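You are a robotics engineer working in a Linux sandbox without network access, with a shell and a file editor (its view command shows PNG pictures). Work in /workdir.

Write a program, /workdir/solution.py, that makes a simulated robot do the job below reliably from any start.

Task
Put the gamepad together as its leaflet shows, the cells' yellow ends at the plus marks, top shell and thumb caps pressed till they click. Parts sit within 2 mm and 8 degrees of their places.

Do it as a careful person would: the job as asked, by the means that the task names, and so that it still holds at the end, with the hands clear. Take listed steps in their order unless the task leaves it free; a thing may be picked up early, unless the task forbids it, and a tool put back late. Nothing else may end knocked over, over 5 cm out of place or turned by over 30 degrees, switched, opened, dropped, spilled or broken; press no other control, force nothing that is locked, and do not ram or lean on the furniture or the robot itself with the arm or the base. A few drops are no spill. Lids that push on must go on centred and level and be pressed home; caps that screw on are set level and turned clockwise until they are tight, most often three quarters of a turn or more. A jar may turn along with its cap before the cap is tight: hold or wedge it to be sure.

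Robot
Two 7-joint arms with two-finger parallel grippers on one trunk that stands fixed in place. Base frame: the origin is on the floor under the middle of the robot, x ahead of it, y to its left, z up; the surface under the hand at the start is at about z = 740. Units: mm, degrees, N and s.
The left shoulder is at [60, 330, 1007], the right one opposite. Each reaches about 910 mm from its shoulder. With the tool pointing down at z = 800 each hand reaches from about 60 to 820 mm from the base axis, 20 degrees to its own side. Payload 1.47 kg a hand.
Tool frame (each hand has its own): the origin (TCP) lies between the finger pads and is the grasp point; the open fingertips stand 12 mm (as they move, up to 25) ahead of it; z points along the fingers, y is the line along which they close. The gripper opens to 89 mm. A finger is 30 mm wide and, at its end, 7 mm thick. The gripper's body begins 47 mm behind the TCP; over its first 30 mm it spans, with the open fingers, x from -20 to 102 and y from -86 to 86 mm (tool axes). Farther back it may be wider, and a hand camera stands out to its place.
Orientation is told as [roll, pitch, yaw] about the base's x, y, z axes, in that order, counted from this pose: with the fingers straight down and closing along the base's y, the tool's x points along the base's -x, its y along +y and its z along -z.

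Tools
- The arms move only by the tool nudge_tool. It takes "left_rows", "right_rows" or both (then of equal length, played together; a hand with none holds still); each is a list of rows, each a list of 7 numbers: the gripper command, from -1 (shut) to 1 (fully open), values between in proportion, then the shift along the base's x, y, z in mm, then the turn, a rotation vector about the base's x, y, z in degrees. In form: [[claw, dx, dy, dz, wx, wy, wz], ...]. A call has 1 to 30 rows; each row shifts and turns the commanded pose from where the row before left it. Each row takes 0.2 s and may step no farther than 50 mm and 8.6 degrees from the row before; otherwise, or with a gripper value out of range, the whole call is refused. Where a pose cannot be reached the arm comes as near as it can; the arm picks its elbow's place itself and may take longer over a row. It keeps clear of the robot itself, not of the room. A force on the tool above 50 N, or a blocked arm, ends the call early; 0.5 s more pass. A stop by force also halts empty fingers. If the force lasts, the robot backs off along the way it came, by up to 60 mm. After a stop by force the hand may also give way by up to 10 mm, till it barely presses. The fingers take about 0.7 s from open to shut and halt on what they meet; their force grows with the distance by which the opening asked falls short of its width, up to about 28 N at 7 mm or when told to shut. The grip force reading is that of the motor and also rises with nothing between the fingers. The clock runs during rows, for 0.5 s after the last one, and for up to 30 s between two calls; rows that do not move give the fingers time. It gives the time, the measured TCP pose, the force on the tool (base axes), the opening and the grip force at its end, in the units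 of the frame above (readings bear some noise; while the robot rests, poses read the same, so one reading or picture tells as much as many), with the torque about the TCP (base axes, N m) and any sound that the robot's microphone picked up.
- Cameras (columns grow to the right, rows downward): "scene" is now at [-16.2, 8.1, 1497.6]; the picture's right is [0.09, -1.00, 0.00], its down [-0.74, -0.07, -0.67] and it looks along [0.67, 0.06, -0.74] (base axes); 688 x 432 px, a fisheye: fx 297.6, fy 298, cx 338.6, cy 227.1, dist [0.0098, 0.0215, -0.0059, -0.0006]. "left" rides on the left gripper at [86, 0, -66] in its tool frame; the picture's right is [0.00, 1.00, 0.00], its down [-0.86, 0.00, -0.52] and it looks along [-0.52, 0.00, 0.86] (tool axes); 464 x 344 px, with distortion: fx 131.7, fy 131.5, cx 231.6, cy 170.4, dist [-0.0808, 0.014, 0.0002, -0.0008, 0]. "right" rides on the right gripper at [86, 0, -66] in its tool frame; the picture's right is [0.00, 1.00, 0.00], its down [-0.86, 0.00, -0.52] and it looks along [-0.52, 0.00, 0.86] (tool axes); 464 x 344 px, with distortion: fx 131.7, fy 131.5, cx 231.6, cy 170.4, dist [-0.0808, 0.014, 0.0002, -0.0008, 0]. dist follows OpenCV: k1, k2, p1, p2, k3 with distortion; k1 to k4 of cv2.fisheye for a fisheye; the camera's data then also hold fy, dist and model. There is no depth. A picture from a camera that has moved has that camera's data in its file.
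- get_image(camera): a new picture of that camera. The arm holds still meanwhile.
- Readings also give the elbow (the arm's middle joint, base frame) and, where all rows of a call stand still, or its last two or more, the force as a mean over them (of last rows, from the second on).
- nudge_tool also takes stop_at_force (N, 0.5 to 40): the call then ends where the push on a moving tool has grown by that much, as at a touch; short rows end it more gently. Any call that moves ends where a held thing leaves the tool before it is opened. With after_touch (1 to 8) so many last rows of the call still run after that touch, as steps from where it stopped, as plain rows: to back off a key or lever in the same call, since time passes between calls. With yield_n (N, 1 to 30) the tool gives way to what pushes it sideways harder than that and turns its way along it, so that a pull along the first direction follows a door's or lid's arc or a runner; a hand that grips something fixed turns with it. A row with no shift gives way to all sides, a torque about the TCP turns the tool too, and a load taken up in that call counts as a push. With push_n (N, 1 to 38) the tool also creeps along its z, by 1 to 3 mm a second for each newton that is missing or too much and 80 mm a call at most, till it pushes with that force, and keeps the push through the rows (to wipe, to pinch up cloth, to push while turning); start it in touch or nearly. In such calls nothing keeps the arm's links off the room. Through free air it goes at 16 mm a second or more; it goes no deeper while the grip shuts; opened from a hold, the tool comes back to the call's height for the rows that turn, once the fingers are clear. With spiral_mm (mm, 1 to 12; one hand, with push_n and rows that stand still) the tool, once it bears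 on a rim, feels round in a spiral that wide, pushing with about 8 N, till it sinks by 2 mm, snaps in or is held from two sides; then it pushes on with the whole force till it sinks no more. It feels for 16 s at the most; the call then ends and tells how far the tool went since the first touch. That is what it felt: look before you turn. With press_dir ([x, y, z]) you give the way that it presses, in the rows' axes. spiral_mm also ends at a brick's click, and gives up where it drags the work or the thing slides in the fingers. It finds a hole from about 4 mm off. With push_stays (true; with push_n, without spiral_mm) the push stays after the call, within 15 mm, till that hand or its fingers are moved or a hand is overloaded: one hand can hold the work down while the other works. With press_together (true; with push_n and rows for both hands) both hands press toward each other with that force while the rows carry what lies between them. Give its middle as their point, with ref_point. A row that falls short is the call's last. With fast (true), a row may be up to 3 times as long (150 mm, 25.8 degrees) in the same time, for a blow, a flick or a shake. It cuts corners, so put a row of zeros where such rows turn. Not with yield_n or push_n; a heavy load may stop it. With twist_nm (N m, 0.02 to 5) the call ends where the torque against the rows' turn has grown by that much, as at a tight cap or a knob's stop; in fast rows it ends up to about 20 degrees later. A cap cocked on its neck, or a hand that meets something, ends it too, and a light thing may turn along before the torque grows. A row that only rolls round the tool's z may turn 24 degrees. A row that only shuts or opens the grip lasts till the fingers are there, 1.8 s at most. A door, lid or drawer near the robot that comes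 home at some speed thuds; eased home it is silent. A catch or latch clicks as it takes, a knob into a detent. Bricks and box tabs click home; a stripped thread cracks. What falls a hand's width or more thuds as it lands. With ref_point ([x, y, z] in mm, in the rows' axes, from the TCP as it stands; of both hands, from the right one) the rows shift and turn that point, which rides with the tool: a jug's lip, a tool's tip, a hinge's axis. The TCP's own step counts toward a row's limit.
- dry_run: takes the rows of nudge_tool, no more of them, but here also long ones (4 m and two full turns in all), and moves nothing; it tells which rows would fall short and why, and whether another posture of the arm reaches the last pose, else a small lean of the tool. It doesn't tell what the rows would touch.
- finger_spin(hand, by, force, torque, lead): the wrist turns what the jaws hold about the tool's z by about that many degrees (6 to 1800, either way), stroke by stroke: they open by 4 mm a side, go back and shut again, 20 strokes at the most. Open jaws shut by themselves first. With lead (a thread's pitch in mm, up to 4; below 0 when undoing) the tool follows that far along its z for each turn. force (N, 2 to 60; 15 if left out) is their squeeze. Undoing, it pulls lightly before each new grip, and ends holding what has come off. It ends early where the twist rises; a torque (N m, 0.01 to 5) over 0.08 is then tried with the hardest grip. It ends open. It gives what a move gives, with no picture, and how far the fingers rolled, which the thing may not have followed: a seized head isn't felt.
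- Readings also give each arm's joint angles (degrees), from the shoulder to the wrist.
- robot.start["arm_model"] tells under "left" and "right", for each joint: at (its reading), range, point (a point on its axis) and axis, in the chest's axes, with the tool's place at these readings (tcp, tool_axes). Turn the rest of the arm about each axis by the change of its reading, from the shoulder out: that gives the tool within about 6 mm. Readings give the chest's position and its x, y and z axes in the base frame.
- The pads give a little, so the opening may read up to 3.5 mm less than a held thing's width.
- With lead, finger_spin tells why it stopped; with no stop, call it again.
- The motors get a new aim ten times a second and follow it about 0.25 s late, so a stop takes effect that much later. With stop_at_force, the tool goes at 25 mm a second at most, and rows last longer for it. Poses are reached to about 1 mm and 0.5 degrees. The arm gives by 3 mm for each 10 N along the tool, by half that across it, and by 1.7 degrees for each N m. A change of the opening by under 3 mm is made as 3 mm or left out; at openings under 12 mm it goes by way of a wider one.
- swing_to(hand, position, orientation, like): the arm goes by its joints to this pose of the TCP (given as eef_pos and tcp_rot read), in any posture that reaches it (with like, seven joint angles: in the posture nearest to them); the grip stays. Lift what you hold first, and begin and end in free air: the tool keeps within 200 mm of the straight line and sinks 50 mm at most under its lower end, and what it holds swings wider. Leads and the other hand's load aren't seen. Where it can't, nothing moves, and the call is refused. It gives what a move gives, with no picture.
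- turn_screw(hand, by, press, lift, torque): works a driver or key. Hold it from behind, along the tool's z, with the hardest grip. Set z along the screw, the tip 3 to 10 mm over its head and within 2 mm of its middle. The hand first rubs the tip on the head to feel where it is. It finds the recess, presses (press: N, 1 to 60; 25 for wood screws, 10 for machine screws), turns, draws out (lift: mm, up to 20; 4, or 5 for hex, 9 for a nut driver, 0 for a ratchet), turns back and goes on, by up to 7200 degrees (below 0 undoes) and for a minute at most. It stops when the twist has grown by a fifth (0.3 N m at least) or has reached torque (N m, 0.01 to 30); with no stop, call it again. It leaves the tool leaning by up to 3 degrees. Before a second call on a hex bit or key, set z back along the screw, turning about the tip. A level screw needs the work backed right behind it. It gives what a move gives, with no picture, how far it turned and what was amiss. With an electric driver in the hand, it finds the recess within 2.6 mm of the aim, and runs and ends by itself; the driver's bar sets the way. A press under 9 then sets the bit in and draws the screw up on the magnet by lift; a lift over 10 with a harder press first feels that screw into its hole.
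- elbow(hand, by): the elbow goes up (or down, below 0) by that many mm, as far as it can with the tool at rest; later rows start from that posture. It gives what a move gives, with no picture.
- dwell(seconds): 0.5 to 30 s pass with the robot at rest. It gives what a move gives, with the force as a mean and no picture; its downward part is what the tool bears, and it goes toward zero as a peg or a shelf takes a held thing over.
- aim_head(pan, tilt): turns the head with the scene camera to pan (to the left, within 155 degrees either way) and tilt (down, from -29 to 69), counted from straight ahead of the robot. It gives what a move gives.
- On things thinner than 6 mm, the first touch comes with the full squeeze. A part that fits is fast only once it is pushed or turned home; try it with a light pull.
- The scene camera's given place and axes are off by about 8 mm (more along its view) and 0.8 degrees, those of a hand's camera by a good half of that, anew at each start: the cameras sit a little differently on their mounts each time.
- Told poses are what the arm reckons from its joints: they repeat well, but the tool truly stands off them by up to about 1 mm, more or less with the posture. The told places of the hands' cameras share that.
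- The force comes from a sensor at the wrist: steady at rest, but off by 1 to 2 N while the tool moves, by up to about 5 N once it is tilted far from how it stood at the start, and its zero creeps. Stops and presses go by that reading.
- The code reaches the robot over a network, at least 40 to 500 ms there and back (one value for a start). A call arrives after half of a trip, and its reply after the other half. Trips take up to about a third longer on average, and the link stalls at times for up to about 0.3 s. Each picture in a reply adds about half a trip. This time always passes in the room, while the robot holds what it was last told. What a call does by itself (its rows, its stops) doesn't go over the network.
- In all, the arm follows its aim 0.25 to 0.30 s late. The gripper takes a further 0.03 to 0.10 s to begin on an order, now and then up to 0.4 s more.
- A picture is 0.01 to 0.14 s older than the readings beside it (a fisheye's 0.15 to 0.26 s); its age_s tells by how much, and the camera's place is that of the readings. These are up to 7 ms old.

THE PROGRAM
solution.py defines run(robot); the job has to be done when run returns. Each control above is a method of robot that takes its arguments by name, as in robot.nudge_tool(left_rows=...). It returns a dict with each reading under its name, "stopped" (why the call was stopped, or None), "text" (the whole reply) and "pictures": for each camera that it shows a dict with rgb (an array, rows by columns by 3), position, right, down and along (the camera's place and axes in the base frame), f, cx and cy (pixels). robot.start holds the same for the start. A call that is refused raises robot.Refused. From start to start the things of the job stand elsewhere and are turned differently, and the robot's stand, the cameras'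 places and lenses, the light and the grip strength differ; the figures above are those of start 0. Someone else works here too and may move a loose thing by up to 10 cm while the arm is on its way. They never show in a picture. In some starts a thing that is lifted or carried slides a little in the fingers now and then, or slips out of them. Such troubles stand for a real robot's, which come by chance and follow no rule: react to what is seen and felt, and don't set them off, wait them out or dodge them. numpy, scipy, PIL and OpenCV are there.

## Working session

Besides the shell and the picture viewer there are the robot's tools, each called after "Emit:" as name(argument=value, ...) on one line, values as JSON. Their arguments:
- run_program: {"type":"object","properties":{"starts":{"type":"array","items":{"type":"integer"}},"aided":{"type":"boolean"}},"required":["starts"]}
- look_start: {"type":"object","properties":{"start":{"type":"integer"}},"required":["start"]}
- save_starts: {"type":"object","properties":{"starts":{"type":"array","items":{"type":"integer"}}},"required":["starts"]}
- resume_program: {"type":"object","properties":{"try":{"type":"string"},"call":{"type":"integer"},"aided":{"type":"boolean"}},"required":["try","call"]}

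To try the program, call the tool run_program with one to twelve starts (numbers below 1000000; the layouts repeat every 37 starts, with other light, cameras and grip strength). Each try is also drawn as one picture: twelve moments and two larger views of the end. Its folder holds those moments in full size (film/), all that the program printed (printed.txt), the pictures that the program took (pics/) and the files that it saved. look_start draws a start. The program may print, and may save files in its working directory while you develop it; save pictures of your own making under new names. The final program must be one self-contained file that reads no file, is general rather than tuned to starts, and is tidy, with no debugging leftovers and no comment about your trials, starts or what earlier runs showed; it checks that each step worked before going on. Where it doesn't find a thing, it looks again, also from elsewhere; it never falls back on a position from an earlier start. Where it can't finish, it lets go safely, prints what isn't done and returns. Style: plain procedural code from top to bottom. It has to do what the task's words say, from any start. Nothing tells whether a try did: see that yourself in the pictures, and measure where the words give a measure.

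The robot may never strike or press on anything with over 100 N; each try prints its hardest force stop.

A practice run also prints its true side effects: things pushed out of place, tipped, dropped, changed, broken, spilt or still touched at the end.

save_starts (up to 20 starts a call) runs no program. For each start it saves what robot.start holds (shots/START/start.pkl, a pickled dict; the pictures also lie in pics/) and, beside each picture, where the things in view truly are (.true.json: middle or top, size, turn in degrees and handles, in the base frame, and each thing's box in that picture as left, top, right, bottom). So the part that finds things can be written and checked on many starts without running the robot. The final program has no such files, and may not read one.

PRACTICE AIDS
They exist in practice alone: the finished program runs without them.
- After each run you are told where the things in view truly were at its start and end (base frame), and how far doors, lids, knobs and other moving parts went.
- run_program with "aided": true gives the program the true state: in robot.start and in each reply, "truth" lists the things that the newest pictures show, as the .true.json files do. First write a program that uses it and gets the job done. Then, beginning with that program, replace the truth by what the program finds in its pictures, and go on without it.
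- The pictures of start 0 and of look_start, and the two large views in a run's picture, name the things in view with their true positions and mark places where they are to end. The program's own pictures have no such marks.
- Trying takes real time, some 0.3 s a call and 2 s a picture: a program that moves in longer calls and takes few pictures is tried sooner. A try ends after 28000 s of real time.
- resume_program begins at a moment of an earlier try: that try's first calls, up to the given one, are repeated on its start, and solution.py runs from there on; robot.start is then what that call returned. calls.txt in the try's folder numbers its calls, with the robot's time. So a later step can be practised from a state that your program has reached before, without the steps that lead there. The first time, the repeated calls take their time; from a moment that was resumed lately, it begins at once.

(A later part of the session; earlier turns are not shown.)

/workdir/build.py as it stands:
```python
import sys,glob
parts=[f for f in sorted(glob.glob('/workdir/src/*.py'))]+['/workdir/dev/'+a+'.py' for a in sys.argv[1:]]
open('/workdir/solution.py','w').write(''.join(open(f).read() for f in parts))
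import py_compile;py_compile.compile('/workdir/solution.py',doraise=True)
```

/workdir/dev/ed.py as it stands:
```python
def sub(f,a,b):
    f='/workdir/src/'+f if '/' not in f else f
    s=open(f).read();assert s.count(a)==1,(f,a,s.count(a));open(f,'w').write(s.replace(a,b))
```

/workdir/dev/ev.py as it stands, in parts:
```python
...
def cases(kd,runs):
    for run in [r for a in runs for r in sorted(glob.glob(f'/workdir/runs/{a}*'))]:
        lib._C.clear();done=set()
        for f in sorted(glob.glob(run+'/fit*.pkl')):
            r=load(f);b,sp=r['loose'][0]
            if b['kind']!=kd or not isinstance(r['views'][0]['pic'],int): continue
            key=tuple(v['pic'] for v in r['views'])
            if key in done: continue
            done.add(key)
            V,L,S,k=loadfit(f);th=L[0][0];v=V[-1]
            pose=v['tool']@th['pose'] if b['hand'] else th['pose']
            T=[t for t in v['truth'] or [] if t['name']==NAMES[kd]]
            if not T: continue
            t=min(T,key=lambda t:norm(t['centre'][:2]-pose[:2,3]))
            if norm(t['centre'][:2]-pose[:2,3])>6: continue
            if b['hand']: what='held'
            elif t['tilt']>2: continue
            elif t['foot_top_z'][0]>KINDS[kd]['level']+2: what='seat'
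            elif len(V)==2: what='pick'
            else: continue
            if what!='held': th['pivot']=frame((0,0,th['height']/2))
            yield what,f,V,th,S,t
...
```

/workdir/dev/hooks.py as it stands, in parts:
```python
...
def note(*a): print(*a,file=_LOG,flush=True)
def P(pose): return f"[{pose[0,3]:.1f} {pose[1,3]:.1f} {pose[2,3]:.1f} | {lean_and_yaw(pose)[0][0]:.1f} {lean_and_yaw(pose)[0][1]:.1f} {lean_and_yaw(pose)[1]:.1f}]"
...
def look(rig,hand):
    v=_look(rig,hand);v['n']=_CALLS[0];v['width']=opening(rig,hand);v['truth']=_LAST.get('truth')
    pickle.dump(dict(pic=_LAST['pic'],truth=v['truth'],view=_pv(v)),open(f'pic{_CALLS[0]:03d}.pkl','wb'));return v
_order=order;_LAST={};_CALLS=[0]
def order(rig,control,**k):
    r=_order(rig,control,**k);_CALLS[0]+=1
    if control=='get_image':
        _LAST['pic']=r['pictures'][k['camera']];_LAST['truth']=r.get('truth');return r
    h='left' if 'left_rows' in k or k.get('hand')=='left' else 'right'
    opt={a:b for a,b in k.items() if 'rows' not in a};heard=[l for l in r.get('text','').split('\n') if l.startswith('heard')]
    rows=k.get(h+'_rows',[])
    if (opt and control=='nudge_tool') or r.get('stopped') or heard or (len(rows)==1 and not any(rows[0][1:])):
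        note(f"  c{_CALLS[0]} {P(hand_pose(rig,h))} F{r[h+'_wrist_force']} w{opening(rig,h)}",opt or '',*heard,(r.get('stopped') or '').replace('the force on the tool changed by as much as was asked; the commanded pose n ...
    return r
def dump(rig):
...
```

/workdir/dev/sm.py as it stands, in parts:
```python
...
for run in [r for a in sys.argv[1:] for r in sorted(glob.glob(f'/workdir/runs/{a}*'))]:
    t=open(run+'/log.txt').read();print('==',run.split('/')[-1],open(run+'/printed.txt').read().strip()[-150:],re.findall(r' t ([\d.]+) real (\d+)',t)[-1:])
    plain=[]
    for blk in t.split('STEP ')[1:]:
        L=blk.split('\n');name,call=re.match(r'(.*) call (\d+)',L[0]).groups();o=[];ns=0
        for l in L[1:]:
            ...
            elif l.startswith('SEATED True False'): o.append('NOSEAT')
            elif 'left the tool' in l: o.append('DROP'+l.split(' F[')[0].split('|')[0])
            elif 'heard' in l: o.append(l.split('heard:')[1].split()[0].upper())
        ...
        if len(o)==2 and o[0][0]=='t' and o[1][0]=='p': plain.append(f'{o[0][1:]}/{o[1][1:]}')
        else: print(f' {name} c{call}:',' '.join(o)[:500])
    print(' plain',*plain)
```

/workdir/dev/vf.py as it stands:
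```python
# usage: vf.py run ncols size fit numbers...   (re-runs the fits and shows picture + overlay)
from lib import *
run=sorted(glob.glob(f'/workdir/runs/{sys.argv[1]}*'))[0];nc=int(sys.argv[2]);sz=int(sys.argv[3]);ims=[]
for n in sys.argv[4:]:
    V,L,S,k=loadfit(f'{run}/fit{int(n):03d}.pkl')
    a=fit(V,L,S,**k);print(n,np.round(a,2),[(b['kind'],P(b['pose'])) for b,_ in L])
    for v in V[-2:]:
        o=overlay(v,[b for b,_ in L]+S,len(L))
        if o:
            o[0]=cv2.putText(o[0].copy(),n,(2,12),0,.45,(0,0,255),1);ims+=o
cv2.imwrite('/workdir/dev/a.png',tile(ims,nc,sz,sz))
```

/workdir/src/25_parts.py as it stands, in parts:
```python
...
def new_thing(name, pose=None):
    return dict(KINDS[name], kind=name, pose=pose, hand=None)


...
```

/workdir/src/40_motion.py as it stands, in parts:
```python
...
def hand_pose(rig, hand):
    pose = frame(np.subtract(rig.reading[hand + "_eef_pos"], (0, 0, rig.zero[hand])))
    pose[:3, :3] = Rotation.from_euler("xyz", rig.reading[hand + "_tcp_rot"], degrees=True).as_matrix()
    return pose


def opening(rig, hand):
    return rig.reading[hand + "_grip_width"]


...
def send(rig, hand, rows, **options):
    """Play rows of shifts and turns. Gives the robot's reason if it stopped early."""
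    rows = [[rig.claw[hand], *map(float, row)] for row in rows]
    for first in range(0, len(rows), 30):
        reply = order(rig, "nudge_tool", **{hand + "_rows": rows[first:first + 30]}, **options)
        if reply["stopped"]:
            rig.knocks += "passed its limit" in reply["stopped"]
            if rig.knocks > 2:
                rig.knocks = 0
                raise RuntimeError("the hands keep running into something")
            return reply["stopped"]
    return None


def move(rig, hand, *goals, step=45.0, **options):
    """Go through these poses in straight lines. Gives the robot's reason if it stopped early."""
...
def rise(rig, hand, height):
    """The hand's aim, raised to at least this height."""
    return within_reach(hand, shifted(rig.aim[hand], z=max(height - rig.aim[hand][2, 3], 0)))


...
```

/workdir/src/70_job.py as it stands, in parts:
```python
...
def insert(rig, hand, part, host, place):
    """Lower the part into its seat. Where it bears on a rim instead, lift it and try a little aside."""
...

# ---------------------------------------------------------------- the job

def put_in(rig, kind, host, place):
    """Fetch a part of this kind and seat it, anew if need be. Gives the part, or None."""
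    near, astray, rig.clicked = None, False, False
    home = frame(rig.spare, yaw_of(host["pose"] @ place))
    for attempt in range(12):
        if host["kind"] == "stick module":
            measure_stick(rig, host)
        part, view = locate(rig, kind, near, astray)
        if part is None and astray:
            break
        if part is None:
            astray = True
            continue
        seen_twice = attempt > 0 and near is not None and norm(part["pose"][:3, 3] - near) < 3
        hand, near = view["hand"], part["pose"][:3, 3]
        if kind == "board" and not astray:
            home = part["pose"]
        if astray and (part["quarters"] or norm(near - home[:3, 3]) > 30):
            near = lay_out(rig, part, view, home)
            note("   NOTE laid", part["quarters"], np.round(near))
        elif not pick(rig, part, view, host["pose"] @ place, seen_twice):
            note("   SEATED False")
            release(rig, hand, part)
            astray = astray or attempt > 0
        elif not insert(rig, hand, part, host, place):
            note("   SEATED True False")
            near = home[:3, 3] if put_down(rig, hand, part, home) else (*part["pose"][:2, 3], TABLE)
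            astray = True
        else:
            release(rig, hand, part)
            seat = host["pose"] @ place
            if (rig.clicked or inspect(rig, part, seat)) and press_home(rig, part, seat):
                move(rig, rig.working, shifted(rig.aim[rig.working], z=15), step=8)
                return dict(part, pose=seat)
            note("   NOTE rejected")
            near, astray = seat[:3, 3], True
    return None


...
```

```bash
cd /workdir && python3 - <<'E'
import sys;sys.path.insert(0,'dev')
from ed import sub
sub('70_job.py','for attempt in range(12):','for attempt in range(ATTEMPTS):')
sub('70_job.py','''# ---------------------------------------------------------------- the job
''','''# ---------------------------------------------------------------- the job

ATTEMPTS = 12

''')
sub('/workdir/dev/hooks.py','''open(f'pic{_CALLS[0]:03d}.pkl','wb'));return v''','''open(f'pic{_CALLS[0]:03d}.pkl','wb'))
    if _KIND[1]:
        for t in v['truth'] or []:
            s=f"{np.round(t['centre']).astype(int).tolist()} yaw {t['yaw']} tilt {t['tilt']} z {t['foot_top_z']}"
            if t['name']==_NAMES[_KIND[0]] and s not in _SEEN: _SEEN.add(s);note('   TRUE',v['n'],s)
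    return v
_KIND=[None,0];_SEEN=set()
_NAMES={'speaker':'speaker','motor':'rumble motor','cell':'battery cell','board':'gamepad board','stick module':'plug-in stick module','direction pad':'direction pad','menu strip':'menu key strip','button pad':'button pad','top shell':'top shell','thumb cap':'red thumb cap'}
_locate=locate
def locate(rig,kind,near=None,astray=False):
    _KIND[:]=kind,astray
    r=_locate(rig,kind,near,astray);_KIND[1]=0;return r''')
E
cat > dev/drop.py <<'E'


# ================= practice: let parts fall on the way, to exercise the recovery
ATTEMPTS=6
_RNG=[None];_ARM=[0];_send=send;_carry_over=carry_over;_put_in2=put_in
DROP={'speaker':1,'motor':.4,'cell':.4,'board':.5,'stick module':.4,'direction pad':.5,'menu strip':.5,'button pad':.5,'top shell':.5,'thumb cap':.4}
def carry_over(rig,hand,part,pose,height):
    if _ARM[0]==1: _ARM[0]=2
    return _carry_over(rig,hand,part,pose,height)
def send(rig,hand,rows,**o):
    if _ARM[0]!=2: return _send(rig,hand,rows,**o)
    _ARM[0]=0;n=min(len(rows),30);k=int(_RNG[0].integers(3,n+1));w=(opening(rig,hand)+8)/44.5-1
    order(rig,'nudge_tool',**{hand+'_rows':[[w if i>=k-3 else -1.,*map(float,r)] for i,r in enumerate(rows[:k])]})
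    note('   NOTE let fall',k,'of',n,P(hand_pose(rig,hand)));_send(rig,hand,[[0]*6]);return 'fell'
def put_in(rig,kind,host,place):
    if _RNG[0] is None: _RNG[0]=np.random.default_rng(int(abs(rig.robot.start['left_eef_pos'][0])*10)+SEED)
    _ARM[0]=int(_RNG[0].random()<DROP[kind])
    r=_put_in2(rig,kind,host,place)
    if r is None and kind not in('board','top shell'):
        move(rig,rig.working,rise(rig,rig.working,850));return new_thing(kind,host['pose']@place)
    return r
SEED=0
E
python3 build.py hooks drop
```

```text
(no output)
```

Emit:
run_program(starts=[62,8,9,11,12,14], aided=true)

```text
start 62: the program ran to its end; ended at 940 s after 287 calls; force stops 0; side effects: none; picture: runs/028_start62/film.png
truly, at the start (base frame, mm): rumble motor middle [694.0, 120.0, 754.0], turned -95.0 degrees; battery cell middle [624.0, 100.0, 749.0], turned -95.0 degrees; rumble motor middle [690.0, 68.0, 754.0], turned -95.0 degrees; battery cell middle [584.0, 103.0, 749.0], turned -95.0 degrees; speaker middle [658.0, 97.0, 749.0], turned -95.0 degrees; gamepad board middle [783.0, 55.0, 755.0], turned -99.0 degrees; plug-in stick module middle [714.0, -266.0, 756.0], turned -89.0 degrees; plug-in stick module middle [715.0, -320.0, 756.0], turned -89.0 degrees; direction pad middle [592.0, -268.0, 754.0], turned -89.0 degrees; button pad middle [593.0, -322.0, 755.0], turned -89.0 degrees; menu key strip middle [653.0, -294.0, 754.0], turned -89.0 degrees; top shell middle [781.0, -111.0, 751.0], turned -91.0 degrees; red thumb cap middle [778.0, -265.0, 751.0], turned -89.0 degrees; red thumb cap middle [779.0, -317.0, 751.0], turned -89.0 degrees; green plug middle [591.0, -425.0, 746.0], turned -180.0 degrees; yellow plug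 middle [634.0, -425.0, 746.0], turned -180.0 degrees
truly, at the end (base frame, mm): battery cell middle [656.0, -147.0, 756.0], turned -90.0 degrees; rumble motor middle [670.0, 1.0, 750.0], turned -113.0 degrees; gamepad board middle [715.0, -91.0, 743.0], turned -89.0 degrees; plug-in stick module middle [714.0, -266.0, 756.0], turned -89.0 degrees; plug-in stick module middle [715.0, -320.0, 756.0], turned -89.0 degrees; direction pad middle [592.0, -268.0, 754.0], turned -89.0 degrees; button pad middle [593.0, -322.0, 755.0], turned -89.0 degrees; menu key strip middle [653.0, -294.0, 754.0], turned -89.0 degrees; top shell middle [782.0, -111.0, 751.0], turned -92.0 degrees; red thumb cap middle [778.0, -265.0, 751.0], turned -89.0 degrees; red thumb cap middle [779.0, -317.0, 751.0], turned -89.0 degrees; green plug middle [591.0, -425.0, 746.0], turned -180.0 degrees; yellow plug middle [634.0, -425.0, 746.0], turned -180.0 degrees; red plug middle [677.0, -425.0, 746.0], turned -180.0 degrees; keys tray middle [687.0, -293.0, 744.0], turned -89.0 degrees; lower shell middle [631.0, -120.0, 758.0], turned -90.0 degrees
Not put in: board, left stick, right stick, direction pad, menu strip, button pad, top shell, left cap, right cap

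start 8: the program ran to its end; ended at 793 s after 308 calls; force stops 0; side effects: none; picture: runs/028_start8/film.png
truly, at the start (base frame, mm): rumble motor middle [609.0, 167.0, 754.0], turned -72.0 degrees; battery cell middle [552.0, 121.0, 749.0], turned -72.0 degrees; rumble motor middle [625.0, 118.0, 754.0], turned -72.0 degrees; battery cell middle [514.0, 109.0, 749.0], turned -72.0 degrees; speaker middle [584.0, 132.0, 749.0], turned -72.0 degrees; gamepad board middle [714.0, 109.0, 755.0], turned -87.0 degrees; plug-in stick module middle [623.0, -223.0, 756.0], turned -84.0 degrees; plug-in stick module middle [629.0, -277.0, 756.0], turned -84.0 degrees; direction pad middle [502.0, -237.0, 754.0], turned -84.0 degrees; button pad middle [508.0, -290.0, 755.0], turned -84.0 degrees; menu key strip middle [564.0, -257.0, 754.0], turned -84.0 degrees; top shell middle [676.0, -66.0, 751.0], turned -86.0 degrees; red thumb cap middle [687.0, -217.0, 751.0], turned -84.0 degrees; red thumb cap middle [692.0, -269.0, 751.0], turned -84.0 degrees; inner parts tray middle [563.0, 125.0, 744.0], turned -72.0 degrees; lower shell middle [530.0, -70.0, 758.0], turned -90.0 degrees
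truly, at the end (base frame, mm): rumble motor middle [580.0, 108.0, 754.0], turned -75.0 degrees; battery cell middle [552.0, 121.0, 749.0], turned -72.0 degrees; rumble motor middle [600.0, 115.0, 754.0], turned -69.0 degrees; gamepad board middle [701.0, 88.0, 755.0], turned -94.0 degrees; plug-in stick module middle [623.0, -223.0, 756.0], turned -84.0 degrees; plug-in stick module middle [629.0, -277.0, 756.0], turned -84.0 degrees; direction pad middle [502.0, -237.0, 754.0], turned -84.0 degrees; button pad middle [508.0, -290.0, 755.0], turned -84.0 degrees; menu key strip middle [564.0, -257.0, 754.0], turned -84.0 degrees; top shell middle [676.0, -66.0, 751.0], turned -86.0 degrees; red thumb cap middle [687.0, -217.0, 751.0], turned -84.0 degrees; red thumb cap middle [692.0, -269.0, 751.0], turned -84.0 degrees; green plug middle [491.0, -375.0, 746.0], turned -180.0 degrees; yellow plug middle [534.0, -375.0, 746.0], turned -180.0 degrees; red plug middle [577.0, -375.0, 746.0], turned -180.0 degrees; keys tray middle [598.0, -253.0, 744.0], turned -84.0 degrees
Not put in: board, left stick, right stick, direction pad, menu strip, button pad, top shell, left cap, right cap

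start 9: the program ran to its end; ended at 1947 s after 682 calls; force stops 0; side effects: none; picture: runs/028_start9/film.png
truly, at the start (base frame, mm): rumble motor middle [665.0, 227.0, 754.0], turned -74.0 degrees; battery cell middle [607.0, 184.0, 749.0], turned -74.0 degrees; rumble motor middle [679.0, 177.0, 754.0], turned -74.0 degrees; battery cell middle [568.0, 173.0, 749.0], turned -74.0 degrees; speaker middle [639.0, 193.0, 749.0], turned -74.0 degrees; gamepad board middle [766.0, 145.0, 755.0], turned -90.0 degrees; plug-in stick module middle [686.0, -167.0, 756.0], turned -89.0 degrees; plug-in stick module middle [687.0, -221.0, 756.0], turned -89.0 degrees; direction pad middle [564.0, -169.0, 754.0], turned -89.0 degrees; button pad middle [565.0, -223.0, 755.0], turned -89.0 degrees; menu key strip middle [624.0, -195.0, 754.0], turned -89.0 degrees; top shell middle [755.0, -30.0, 751.0], turned -90.0 degrees; red thumb cap middle [750.0, -167.0, 751.0], turned -89.0 degrees; red thumb cap middle [751.0, -219.0, 751.0], turned -89.0 degrees; green plug middle [541.0, -325.0, 746.0], turned -180.0 degrees; inner parts tray middle [618.0, 187.0, 744.0], turned -74.0 degrees
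truly, at the end (base frame, mm): battery cell middle [607.0, 183.0, 749.0], turned -75.0 degrees; rumble motor middle [554.0, 38.0, 761.0], turned -87.0 degrees; gamepad board middle [597.0, -20.0, 766.0], turned -90.0 degrees; plug-in stick module middle [688.0, -81.0, 752.0], turned -95.0 degrees; plug-in stick module middle [586.0, -38.0, 776.0], turned -90.0 degrees; direction pad middle [605.0, 30.0, 775.0], turned -180.0 degrees; button pad middle [605.0, -68.0, 776.0], turned -90.0 degrees; top shell middle [755.0, -28.0, 751.0], turned -88.0 degrees; red thumb cap middle [750.0, -167.0, 751.0], turned -89.0 degrees; red thumb cap middle [751.0, -219.0, 751.0], turned -89.0 degrees; green plug middle [541.0, -325.0, 746.0], turned -180.0 degrees; yellow plug middle [584.0, -325.0, 746.0], turned -180.0 degrees; red plug middle [627.0, -325.0, 746.0], turned -180.0 degrees; blue plug middle [670.0, -325.0, 746.0], turned -180.0 degrees; inner parts tray middle [618.0, 186.0, 744.0], turned -75.0 degrees; keys tray middle [659.0, -195.0, 744.0], turned -89.0 degrees
Not put in: top shell, left cap, right cap

start 11: the program ran to its end; ended at 975 s after 355 calls; force stops 0; side effects: none; picture: runs/028_start11/film.png
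truly, at the start (base frame, mm): rumble motor middle [638.0, 229.0, 754.0], turned -116.0 degrees; battery cell middle [566.0, 235.0, 749.0], turned -116.0 degrees; rumble motor middle [616.0, 182.0, 754.0], turned -116.0 degrees; battery cell middle [530.0, 252.0, 749.0], turned -116.0 degrees; speaker middle [597.0, 220.0, 749.0], turned -116.0 degrees; gamepad board middle [734.0, 232.0, 755.0], turned -103.0 degrees; plug-in stick module middle [662.0, -145.0, 756.0], turned -94.0 degrees; plug-in stick module middle [658.0, -199.0, 756.0], turned -94.0 degrees; direction pad middle [540.0, -137.0, 754.0], turned -94.0 degrees; button pad middle [537.0, -191.0, 755.0], turned -94.0 degrees; menu key strip middle [598.0, -168.0, 754.0], turned -94.0 degrees; top shell middle [712.0, 1.0, 751.0], turned -82.0 degrees; red thumb cap middle [726.0, -150.0, 751.0], turned -94.0 degrees; red thumb cap middle [722.0, -202.0, 751.0], turned -94.0 degrees; green plug middle [541.0, -275.0, 746.0], turned -180.0 degrees; inner parts tray middle [577.0, 230.0, 744.0], turned -116.0 degrees
truly, at the end (base frame, mm): rumble motor middle [635.0, 232.0, 754.0], turned -115.0 degrees; battery cell middle [606.0, 4.0, 756.0], turned -90.0 degrees; rumble motor middle [614.0, 184.0, 754.0], turned -115.0 degrees; battery cell middle [527.0, 254.0, 749.0], turned -115.0 degrees; speaker middle [583.0, 30.0, 756.0], turned -99.0 degrees; gamepad board middle [698.0, 169.0, 752.0], turned -103.0 degrees; plug-in stick module middle [662.0, -145.0, 756.0], turned -94.0 degrees; plug-in stick module middle [658.0, -199.0, 756.0], turned -94.0 degrees; direction pad middle [540.0, -137.0, 754.0], turned -94.0 degrees; button pad middle [537.0, -191.0, 755.0], turned -94.0 degrees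; menu key strip middle [598.0, -168.0, 754.0], turned -94.0 degrees; top shell middle [712.0, 1.0, 751.0], turned -82.0 degrees; red thumb cap middle [726.0, -150.0, 751.0], turned -94.0 degrees; red thumb cap middle [722.0, -202.0, 751.0], turned -94.0 degrees; green plug middle [541.0, -275.0, 746.0], turned -180.0 degrees; yellow plug middle [590.0, -276.0, 746.0], turned 178.0 degrees
Not put in: board, left stick, right stick, direction pad, menu strip, button pad, top shell, left cap, right cap

start 12: the program ran to its end; ended at 705 s after 263 calls; force stops 0; side effects: none; picture: runs/028_start12/film.png
truly, at the start (base frame, mm): rumble motor middle [589.0, 228.0, 754.0], turned -92.0 degrees; battery cell middle [520.0, 204.0, 749.0], turned -92.0 degrees; rumble motor middle [587.0, 176.0, 754.0], turned -92.0 degrees; battery cell middle [480.0, 206.0, 749.0], turned -92.0 degrees; speaker middle [554.0, 203.0, 749.0], turned -92.0 degrees; gamepad board middle [708.0, 208.0, 755.0], turned -66.0 degrees; plug-in stick module middle [616.0, -190.0, 756.0], turned -92.0 degrees; plug-in stick module middle [615.0, -244.0, 756.0], turned -92.0 degrees; direction pad middle [494.0, -186.0, 754.0], turned -92.0 degrees; button pad middle [493.0, -240.0, 755.0], turned -92.0 degrees; menu key strip middle [553.0, -215.0, 754.0], turned -92.0 degrees; top shell middle [681.0, 8.0, 751.0], turned 163.0 degrees; red thumb cap middle [680.0, -193.0, 751.0], turned -92.0 degrees; red thumb cap middle [679.0, -245.0, 751.0], turned -92.0 degrees; inner parts tray middle [532.0, 204.0, 744.0], turned -92.0 degrees; green plug middle [491.0, -325.0, 746.0], turned -180.0 degrees
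truly, at the end (base frame, mm): gamepad board middle [708.0, 207.0, 755.0], turned -66.0 degrees; plug-in stick module middle [616.0, -190.0, 756.0], turned -92.0 degrees; plug-in stick module middle [615.0, -244.0, 756.0], turned -92.0 degrees; direction pad middle [494.0, -186.0, 754.0], turned -92.0 degrees; button pad middle [493.0, -240.0, 755.0], turned -92.0 degrees; menu key strip middle [553.0, -215.0, 754.0], turned -92.0 degrees; top shell middle [681.0, 8.0, 751.0], turned 163.0 degrees; red thumb cap middle [680.0, -193.0, 751.0], turned -92.0 degrees; red thumb cap middle [679.0, -245.0, 751.0], turned -92.0 degrees; green plug middle [491.0, -325.0, 746.0], turned -180.0 degrees; yellow plug middle [534.0, -325.0, 746.0], turned -180.0 degrees; red plug middle [577.0, -325.0, 746.0], turned -180.0 degrees; inner parts tray middle [532.0, 204.0, 744.0], turned -92.0 degrees; blue plug middle [620.0, -325.0, 746.0], turned -180.0 degrees; keys tray middle [587.0, -216.0, 744.0], turned -92.0 degrees; board rest middle [707.0, 208.0, 746.0], turned -66.0 degrees
Not put in: board, left stick, right stick, direction pad, menu strip, button pad, top shell, left cap, right cap

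start 14: the program ran to its end; ended at 569 s after 271 calls; force stops 0; side effects: none; picture: runs/028_start14/film.png
truly, at the start (base frame, mm): rumble motor middle [658.0, 251.0, 754.0], turned -94.0 degrees; battery cell middle [588.0, 230.0, 749.0], turned -94.0 degrees; rumble motor middle [654.0, 199.0, 754.0], turned -94.0 degrees; battery cell middle [548.0, 233.0, 749.0], turned -94.0 degrees; speaker middle [622.0, 228.0, 749.0], turned -94.0 degrees; gamepad board middle [772.0, 189.0, 755.0], turned -85.0 degrees; plug-in stick module middle [674.0, -141.0, 756.0], turned -91.0 degrees; plug-in stick module middle [673.0, -195.0, 756.0], turned -91.0 degrees; direction pad middle [552.0, -139.0, 754.0], turned -91.0 degrees; button pad middle [551.0, -193.0, 755.0], turned -91.0 degrees; menu key strip middle [612.0, -167.0, 754.0], turned -91.0 degrees; top shell middle [744.0, 13.0, 751.0], turned -65.0 degrees; red thumb cap middle [738.0, -142.0, 751.0], turned -91.0 degrees; inner parts tray middle [600.0, 229.0, 744.0], turned -94.0 degrees; lower shell middle [580.0, 30.0, 758.0], turned -90.0 degrees
truly, at the end (base frame, mm): rumble motor middle [554.0, -27.0, 761.0], turned -94.0 degrees; battery cell middle [606.0, 57.0, 756.0], turned -90.0 degrees; rumble motor middle [554.0, 88.0, 761.0], turned -93.0 degrees; battery cell middle [605.0, 3.0, 756.0], turned -90.0 degrees; gamepad board middle [721.0, 158.0, 743.0], turned -83.0 degrees; plug-in stick module middle [674.0, -141.0, 756.0], turned -91.0 degrees; plug-in stick module middle [673.0, -195.0, 756.0], turned -91.0 degrees; direction pad middle [552.0, -139.0, 754.0], turned -91.0 degrees; button pad middle [551.0, -193.0, 755.0], turned -91.0 degrees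; menu key strip middle [612.0, -167.0, 754.0], turned -91.0 degrees; top shell middle [716.0, 4.0, 751.0], turned -62.0 degrees; red thumb cap middle [737.0, -194.0, 751.0], turned -91.0 degrees; green plug middle [541.0, -275.0, 746.0], turned -180.0 degrees; yellow plug middle [584.0, -275.0, 746.0], turned -180.0 degrees; inner parts tray middle [599.0, 229.0, 744.0], turned -94.0 degrees; red plug middle [627.0, -275.0, 746.0], turned -180.0 degrees
Not put in: board, left stick, right stick, direction pad, menu strip, button pad, top shell, left cap, right cap
```

```bash
cd /workdir && cat > dev/sd.py <<'E'
# usage: sd.py runprefix : recoveries, compactly
import sys,glob,re
for run in [r for a in sys.argv[1:] for r in sorted(glob.glob(f'/workdir/runs/{a}*'))]:
    t=open(run+'/log.txt').read();print('==',run.split('/')[-1])
    for blk in t.split('STEP ')[1:]:
        L=[l.strip() for l in blk.split('\n')];name,call=re.match(r'(.*) call (\d+)',L[0]).groups();o=[];looks=set()
        if not any(l.startswith(('NOTE let','FAILED','SEATED','NOTE rej')) for l in L): continue
        for l in L[1:]:
            if l.startswith('SEARCH'): looks.add(l.split('[')[1]);continue
            n=len(o)
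            if l.startswith('TOUCH'): o.append('t'+l.split()[-2])
            elif l.startswith('PROBE'): o.append('p'+l.split()[1])
            elif l.startswith('NOTE let'): o.append('FALL('+l.split('[')[1].split('|')[0].strip()+')')
            elif l.startswith(('FAILED','NOTE')): o.append(re.sub(r'\s+',' ',l.replace('NOTE ','')))
            elif l.startswith('TRUE'): o.append('{'+re.sub(r'\.0|,| yaw|\[|\]','',l[5:]).replace(' tilt ','/').split(' z ')[0]+'}')
            elif l.startswith('SEATED False'): o.append('NOLIFT')
            elif l.startswith('SEATED True False'): o.append('NOSEAT')
            elif 'left the tool' in l: o.append('DROP')
            elif 'passed its limit' in l: o.append('KNOCK')
            if len(o)>n and len(looks)>2: o.insert(-1,f'<{len(looks)} looks>')
            if len(o)>n: looks=set()
        print(f' {name} c{call}:',' '.join(o)[:700])
E
python3 dev/sd.py 028
```

```text
== 028_start11
 speaker c51: FALL(593.4 136.2 804.2) NOSEAT {65 595 206 749 -117/0} laid 0 [431. 30. 740.] {78 431 29 745 -102/0} t6.1 p0.2
 left motor c95: NOLIFT NOLIFT {116 638 229 754 -116/0} {116 617 182 754 -115/0} DROP laid 0 [ 579. -271. 744.] laid 0 [ 580. -272. 744.] laid 0 [ 580. -272. 744.] laid 0 [ 580. -272. 744.] FAILED left motor
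 right motor c147: NOLIFT NOLIFT laid 0 [ 568. -272. 744.] laid 0 [ 568. -272. 744.] laid 0 [ 568. -272. 744.] laid 0 [ 574. -272. 744.] FAILED right motor
 left cell c195: FALL(574.7 196.0 814.2) NOSEAT {210 567 237 749 -117/12} {210 530 253 749 -116/0} laid 0 [530. 254. 740.] {220 565 238 749 -116/1} {220 528 253 749 -116/6} laid 0 [528. 255. 740.] {228 565 238 749 -115/0} {228 528 253 749 -115/5} laid 0 [528. 255. 740.] {236 564 239 749 -115/0} {236 527 254 749 -115/1} laid 0 [528. 255. 740.] {244 527 254 749 -115/1} laid 0 [528. 255. 740.] FAILED left cell
 board c270: FALL(665.8 132.0 805.8) NOSEAT {284 698 169 752 -103/8} <17 looks> laid 0 [541. 127. 740.] laid 0 [541. 129. 740.] laid 0 [541. 126. 740.] laid 0 [542. 127. 740.] laid 0 [541. 129. 740.] FAILED board
== 028_start12
 speaker c51: FALL(548.4 121.6 803.5) NOSEAT {65 551 177 749 -95/0} laid 0 [381. -20. 740.] {79 381 -21 745 -81/0} t7.0 p0.4
 right motor c116: <3 looks> NOLIFT NOLIFT {138 589 175 754 -93/0} laid 0 [478. 190. 744.] {146 588 176 754 -92/0} FALL(412.6 10.8 812.3) laid 0 [412. 10. 740.] {159 504 37 761 -92/0} {159 459 54 750 -103/0} <9 looks> laid 0 [518. 184. 740.] laid 0 [518. 189. 740.] FAILED right motor
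 board c230: FALL(695.2 190.9 806.1) NOSEAT {244 708 207 755 -66/0} NOLIFT NOLIFT NOLIFT NOLIFT NOLIFT FAILED board
== 028_start14
 speaker c51: FALL(583.9 30.5 788.4) NOSEAT {65 582 31 760 174/94} laid 1 [431. 30. 740.] {87 431 32 745 -117/0} t6.1 p0.3
 right motor c123: <3 looks> NOLIFT t3.3 yaw -3.1 p-0.8
 board c195: FALL(709.1 134.6 806.3) NOSEAT {209 740 162 754 -84/27} laid 0 [740. 163. 740.] {219 721 158 743 -83/180} <26 looks> FAILED board
== 028_start62
 speaker c51: FALL(653.7 54.5 806.0) NOSEAT {65 657 98 749 -99/0} laid 0 [ 481. -120. 740.] {79 482 -121 745 -84/0} t6.5 p0.0
 left motor c96: FALL(613.8 -45.5 809.2) NOSEAT {112 694 120 754 -95/0} {112 671 0 750 -112/91} laid 2 [633. -40. 748.] laid 2 [635. -40. 748.] laid 2 [676. -41. 748.] {138 670 1 750 -113/91} laid 2 [676. -41. 748.] laid 2 [677. -41. 748.] FAILED left motor
 right motor c153: <3 looks> FALL(603.2 -174.3 798.2) NOSEAT {171 514 -94 750 143/0} laid 2 [ 675. -194. 748.] <3 looks> laid 0 [514. -94. 748.] {193 516 -91 750 137/0} laid 0 [515. -92. 748.] {201 518 -89 750 135/0} laid 0 [517. -90. 748.] {209 520 -87 750 133/0} laid 0 [519. -88. 748.] FAILED right motor
 board c260: FALL(642.7 -119.5 794.8) NOSEAT {276 715 -91 743 -89/0} laid 0 [715. -92. 740.] laid 0 [715. -92. 740.] laid 0 [715. -92. 740.] laid 0 [715. -91. 740.] laid 0 [715. -92. 740.] FAILED board
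== 028_start8
 speaker c51: FALL(566.5 50.5 804.1) NOSEAT {65 577 108 749 -75/0} laid 0 [381. -70. 740.] {79 380 -70 745 -75/0} t7.4 p0.5
 left motor c96: FALL(546.2 60.0 810.0) NOSEAT {111 575 109 756 -77/12} {111 596 114 754 -70/0} laid 0 [595. 114. 740.] {120 575 109 756 -77/12} laid 0 [596. 115. 740.] {128 574 110 756 -79/13} {128 600 115 754 -69/0} laid 0 [600. 115. 740.] {136 574 110 756 -79/13} laid 0 [600. 116. 740.] laid 0 [600. 116. 740.] FAILED left motor
 right motor c151: <4 looks> NOLIFT NOLIFT {176 573 110 756 -79/14} laid 0 [600. 115. 744.] laid 0 [600. 115. 744.] laid 0 [600. 115. 744.] laid 0 [600. 115. 744.] FAILED right motor
 right cell c226: <3 looks> NOLIFT NOLIFT {246 552 121 749 -72/0} {246 555 -43 756 -90/18} laid 0 [552. 122. 744.] laid 0 [552. 122. 744.] laid 0 [552. 122. 744.] laid 0 [552. 122. 744.] FAILED right cell
 board c273: FALL(658.1 49.4 806.0) NOSEAT {287 701 88 755 -94/0} NOLIFT NOLIFT NOLIFT NOLIFT NOLIFT FAILED board
== 028_start9
 speaker c51: FALL(631.8 154.9 804.0) NOSEAT {65 639 192 749 -77/0} laid 0 [432. -20. 740.] {79 431 -20 745 -61/0} t6.2 p0.2
 left motor c96: FALL(575.8 76.8 809.8) NOSEAT {111 610 137 756 -86/19} {111 679 177 754 -74/0} <5 looks> laid 0 [432. -20. 740.] {131 430 -20 750 -92/0} t3.7 yaw 1.9 p-0.6
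 right motor c148: <4 looks> FALL(587.9 40.7 812.6) NOSEAT {167 496 92 750 -117/0} {167 554 38 761 -86/0} laid 0 [432. -20. 740.] {181 431 -21 750 -87/0} t3.7 yaw -0.5 p-0.9
 left cell c198: FALL(582.6 111.4 814.2) NOSEAT {213 607 183 749 -74/0} {213 567 176 749 -75/1} laid 0 [607. 185. 740.] {223 607 183 749 -74/4} {223 568 176 749 -74/9} laid 0 [607. 184. 740.] {231 607 183 749 -74/5} {231 568 176 749 -75/8} laid 0 [607. 184. 740.] {239 607 183 749 -75/5} laid 0 [607. 184. 740.] {247 607 183 749 -75/5} {247 567 176 749 -75/0} laid 0 [607. 184. 740.] FAILED left cell
 left stick c295: FALL(596.8 -20.0 811.1) NOSEAT {310 681 -81 752 -97/0} {310 687 -221 756 -89/0} laid 0 [681. -80. 740.] {320 683 -80 752 -97/0} laid 0 [683. -80. 740.] {328 685 -80 752 -96/0} laid 0 [685. -80. 740.] {336 687 -81 752 -96/0} laid 0 [687. -80. 740.] laid 0 [687. -80. 740.] FAILED left stick
 right stick c351: <3 looks> FALL(647.7 -148.4 826.1) NOSEAT {367 669 -191 756 -92/0} laid 0 [432. -20. 740.] {380 430 -19 752 -89/0} DROP NOSEAT {391 407 131 750 -97/95} <13 looks> laid 1 [432. -20. 740.] {427 433 -19 752 -179/0} <5 looks> t3.9 t-0.4 p-0.6
 direction pad c456: FALL(581.1 -86.0 829.3) NOSEAT {470 584 -124 750 -89/0} laid 0 [432. -20. 740.] {483 432 -20 750 90/0} t1.1 p-0.5
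 menu strip c500: FALL(614.1 -38.4 828.0) NOSEAT {514 652 -99 744 -86/96} laid 1 [432. -20. 740.] {536 432 -23 744 -180/96} laid 1 [432. -20. 740.] {556 431 -25 744 179/96} laid 1 [432. -20. 740.] {576 432 -25 744 179/96} laid 1 [432. -20. 740.] {596 432 -24 744 -180/96} laid 1 [432. -20. 740.] FAILED menu strip
 top shell c634: FALL(762.7 -33.6 847.6) NOSEAT {648 754 -29 751 -88/0} laid 0 [753. -28. 740.] laid 0 [754. -28. 740.] laid 0 [754. -28. 740.] laid 0 [754. -28. 740.] {676 755 -28 751 -88/0} laid 0 [755. -28. 740.] FAILED top shell
```

```bash
cd /workdir && awk '/STEP left motor/,/STEP right motor/' runs/028_start11/log.txt | head -40 | cut -c1-220; awk '/STEP right motor/,/STEP left cell/' runs/028_start12/log.txt | head -32 | cut -c1-220
```

```text
STEP left motor call 95 t 212.2 real 339
   SEARCH motor [6, 8, 10, 13, 15, 17] [584.6 -270.5 744.0 | 0.0 0.0 -93.0] 15 2.26
   SEARCH motor [98] [580.6 -272.0 744.0 | 0.0 0.0 -88.0] 8 1.86
   fit011 0.63 motor [580.6 -271.7 744.0 | 0.0 0.0 -86.4] d[-0.2, -0.0, -0.0, 0.0, 0.0, 1.6]
      JUDGE 1.13
  c101 [581.0 -271.7 792.5 | 0.2 -0.0 -92.4] F[0.0, 0.5, 0.6] w30.8 {'stop_at_force': 5} 
  c102 [580.7 -271.9 775.2 | 0.2 -0.0 -92.3] F[0.1, 0.1, 0.3] w30.8 {'stop_at_force': 5} 
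  c103 [580.8 -272.1 775.7 | 0.1 -0.1 -92.3] F[0.1, 0.0, 1.3] w0.0  
   SEATED False
  c104 [581.0 -272.0 775.7 | 0.1 -0.1 -92.3] F[0.5, 0.3, 2.5] w4.0  
   SEARCH motor [107] [580.6 -271.1 744.0 | 0.0 0.0 -92.2] 6 1.84
   fit012 0.62 motor [580.7 -271.0 744.0 | 0.0 0.0 -88.7] d[-0.1, 0.1, -0.0, 0.0, 0.0, 3.5]
      JUDGE 1.27
  c110 [580.5 -271.7 793.0 | 0.0 0.0 -95.1] F[-0.1, 0.3, 0.6] w30.8 {'stop_at_force': 5} 
  c111 [581.2 -271.1 775.5 | 0.0 0.0 -95.0] F[0.1, 0.2, 0.6] w30.8 {'stop_at_force': 5} 
  c112 [581.3 -271.2 775.9 | 0.0 0.0 -95.0] F[-0.1, 0.1, 1.2] w0.0  
   SEATED False
  c113 [581.1 -271.5 776.3 | 0.0 0.0 -95.0] F[-0.1, 0.1, 1.0] w4.0  
   TRUE 116 [638, 229, 754] yaw -116.0 tilt 0 z [744.0, 764.0]
   TRUE 116 [617, 182, 754] yaw -115.0 tilt 0 z [744.0, 764.0]
   SEARCH motor [116] [579.0 -271.5 744.0 | 0.0 0.0 85.5] 7 1.77
   SEARCH motor q1 [116] [575.6 -259.0 744.0 | 0.0 0.0 -108.5] 1 0.79
   SEARCH motor q1 [116] [582.2 -286.1 744.0 | 0.0 0.0 -178.4] 1 0.71
   SEARCH motor q1 [116] [576.4 -260.0 744.0 | 0.0 0.0 -70.1] 2 0.76
   SEARCH motor q1 [116] [581.6 -286.3 744.0 | 0.0 0.0 -177.0] 1 0.75
   SEARCH motor q2 [116] [561.4 -217.3 744.0 | 0.0 0.0 60.2] 2 0.72
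   RIVALS False [('motor', 573.0, -283.0)]
  c118 [579.0 -275.5 797.3 | 35.7 -2.9 -94.4] F[-0.2, -0.3, 0.0] w30.8 {'stop_at_force': 5} 
  c119 [579.0 -275.0 778.9 | 35.7 -2.9 -94.4] F[0.0, -0.1, -0.2] w30.4 {'stop_at_force': 5} 
  c120 [578.7 -274.6 780.0 | 35.7 -2.9 -94.4] F[-0.1, 0.8, 2.2] w0.0  
  c121 [579.1 -275.1 780.0 | 35.8 -3.0 -94.5] F[-0.1, 0.2, 2.7] w0.0  
  c122 [578.2 -275.7 800.2 | 35.7 -2.8 -94.6] F[0.1, -0.6, -0.5] w4.0  stopped in row 3 (right hand): the held thing left the tool; the commanded pose is now the measured one
   NOTE laid 0 [ 579. -271.  744.]
   SEARCH motor [124] [579.7 -272.1 744.0 | 0.0 0.0 84.9] 7 1.84
   SEARCH motor q1 [124] [575.6 -260.1 744.0 | 0.0 0.0 -99.1] 1 0.79
   SEARCH motor q1 [124] [582.8 -287.7 744.0 | 0.0 0.0 -179.8] 1 0.64
   SEARCH motor q1 [124] [582.6 -287.9 744.0 | 0.0 0.0 -179.9] 1 0.65
   SEARCH motor q2 [124] [560.9 -217.1 744.0 | 0.0 0.0 19.6] 1 0.7
   RIVALS False [('motor', 574.0, -283.0)]
  c126 [579.9 -261.4 797.1 | -24.1 2.2 85.1] F[0.1, 0.2, 0.3] w30.4 {'stop_at_force': 5} 
STEP right motor call 116 t 258.1 real 428
   SEARCH motor [6, 8, 10, 13, 15, 17] [589.7 227.0 744.0 | 0.0 0.0 -84.1] 15 2.32
   SEARCH motor [118] [488.2 194.7 744.0 | 0.0 0.0 -124.0] 3 0.89
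   SEARCH motor [120] [591.9 175.1 744.0 | 0.0 0.0 111.6] 8 1.53
   fit016 0.43 motor [483.1 191.0 744.0 | 0.0 0.0 85.1] d[0.5, -0.0, -0.0, 0.0, 0.0, -1.7]
      JUDGE 0.66
  c123 [482.8 190.8 793.5 | -0.2 0.1 -93.1] F[0.0, -0.4, 0.3] w30.8 {'stop_at_force': 5} 
  c124 [483.2 191.4 776.2 | -0.2 0.0 -93.1] F[0.3, -0.2, 0.2] w30.8 {'stop_at_force': 5} 
  c125 [483.9 189.7 778.2 | 0.3 -0.2 -93.2] F[0.1, -0.5, 4.5] w0.0  
   SEATED False
  c126 [483.7 189.7 778.5 | 0.3 -0.0 -93.1] F[0.3, -0.4, 0.8] w4.0  
   SEARCH motor [129] [591.7 175.2 744.0 | 0.0 0.0 -92.9] 8 2.37
   fit017 0.52 motor [479.2 191.3 744.0 | 0.0 0.0 -91.5] d[-1.2, -0.3, -0.0, 0.0, 0.0, -6.1]
      JUDGE 0.52
  c132 [479.0 191.3 793.4 | -0.1 0.0 87.1] F[-0.1, -0.6, 0.2] w30.8 {'stop_at_force': 5} 
  c133 [479.5 191.2 775.7 | -0.1 0.0 87.0] F[0.2, -0.1, 0.2] w30.8 {'stop_at_force': 5} 
  c134 [480.5 190.8 778.3 | -0.1 -0.2 87.0] F[0.4, -0.4, 4.3] w0.0  
   SEATED False
  c135 [480.3 190.8 778.3 | -0.1 0.0 87.0] F[0.2, -0.4, 0.2] w4.0  
   TRUE 138 [589, 175, 754] yaw -93.0 tilt 0 z [744.0, 764.0]
   SEARCH motor [138] [593.8 175.0 744.0 | 0.0 0.0 84.7] 8 1.73
   SEARCH motor q1 [138] [491.4 187.9 744.0 | 0.0 0.0 159.0] 2 0.68
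   SEARCH motor q1 [138] [602.1 170.8 744.0 | 0.0 0.0 156.4] 1 0.68
   SEARCH motor q1 [138] [482.7 179.4 744.0 | 0.0 0.0 117.8] 1 0.62
   RIVALS False [('cell', 482.0, 206.0), ('cell', 521.0, 204.0), ('motor', 594.0, 175.0), ('motor', 593.0, 175.0)]
  c140 [478.2 190.6 793.7 | -0.1 0.1 91.7] F[0.2, -0.6, 0.2] w30.4 {'stop_at_force': 5} 
  c141 [478.3 190.0 775.9 | -0.1 0.1 91.7] F[0.3, -0.8, 0.2] w30.4 {'stop_at_force': 5} 
  c142 [479.4 190.1 778.3 | -0.1 -0.2 91.7] F[0.8, -0.2, 4.6] w0.0  
  c143 [479.2 190.2 778.7 | 0.0 -0.2 91.7] F[0.2, -0.4, 0.7] w4.0  
   NOTE laid 0 [478. 190. 744.]
   TRUE 146 [588, 176, 754] yaw -92.0 tilt 0 z [744.0, 764.0]
   SEARCH motor [146] [593.1 175.5 744.0 | 0.0 0.0 84.8] 8 1.79
```

```bash
cd /workdir/dev && export OMP_NUM_THREADS=1 OPENBLAS_NUM_THREADS=1 && python3 vf.py 028_start11 4 300 11 && cp a.png b.png && python3 vf.py 028_start12 4 300 16 17 && python3 -c "
import cv2,numpy as np
cv2.imwrite('a.png',np.vstack([cv2.imread('b.png'),cv2.imread('a.png')]))"
```

```text
11 0.63 [('motor', '[580.56 -271.75 744.00 | 0.00 0.00 -86.42]')]
16 0.43 [('motor', '[483.10 191.00 744.00 | 0.00 0.00 85.13]')]
17 0.52 [('motor', '[479.18 191.34 744.00 | 0.00 0.00 -91.52]')]
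```

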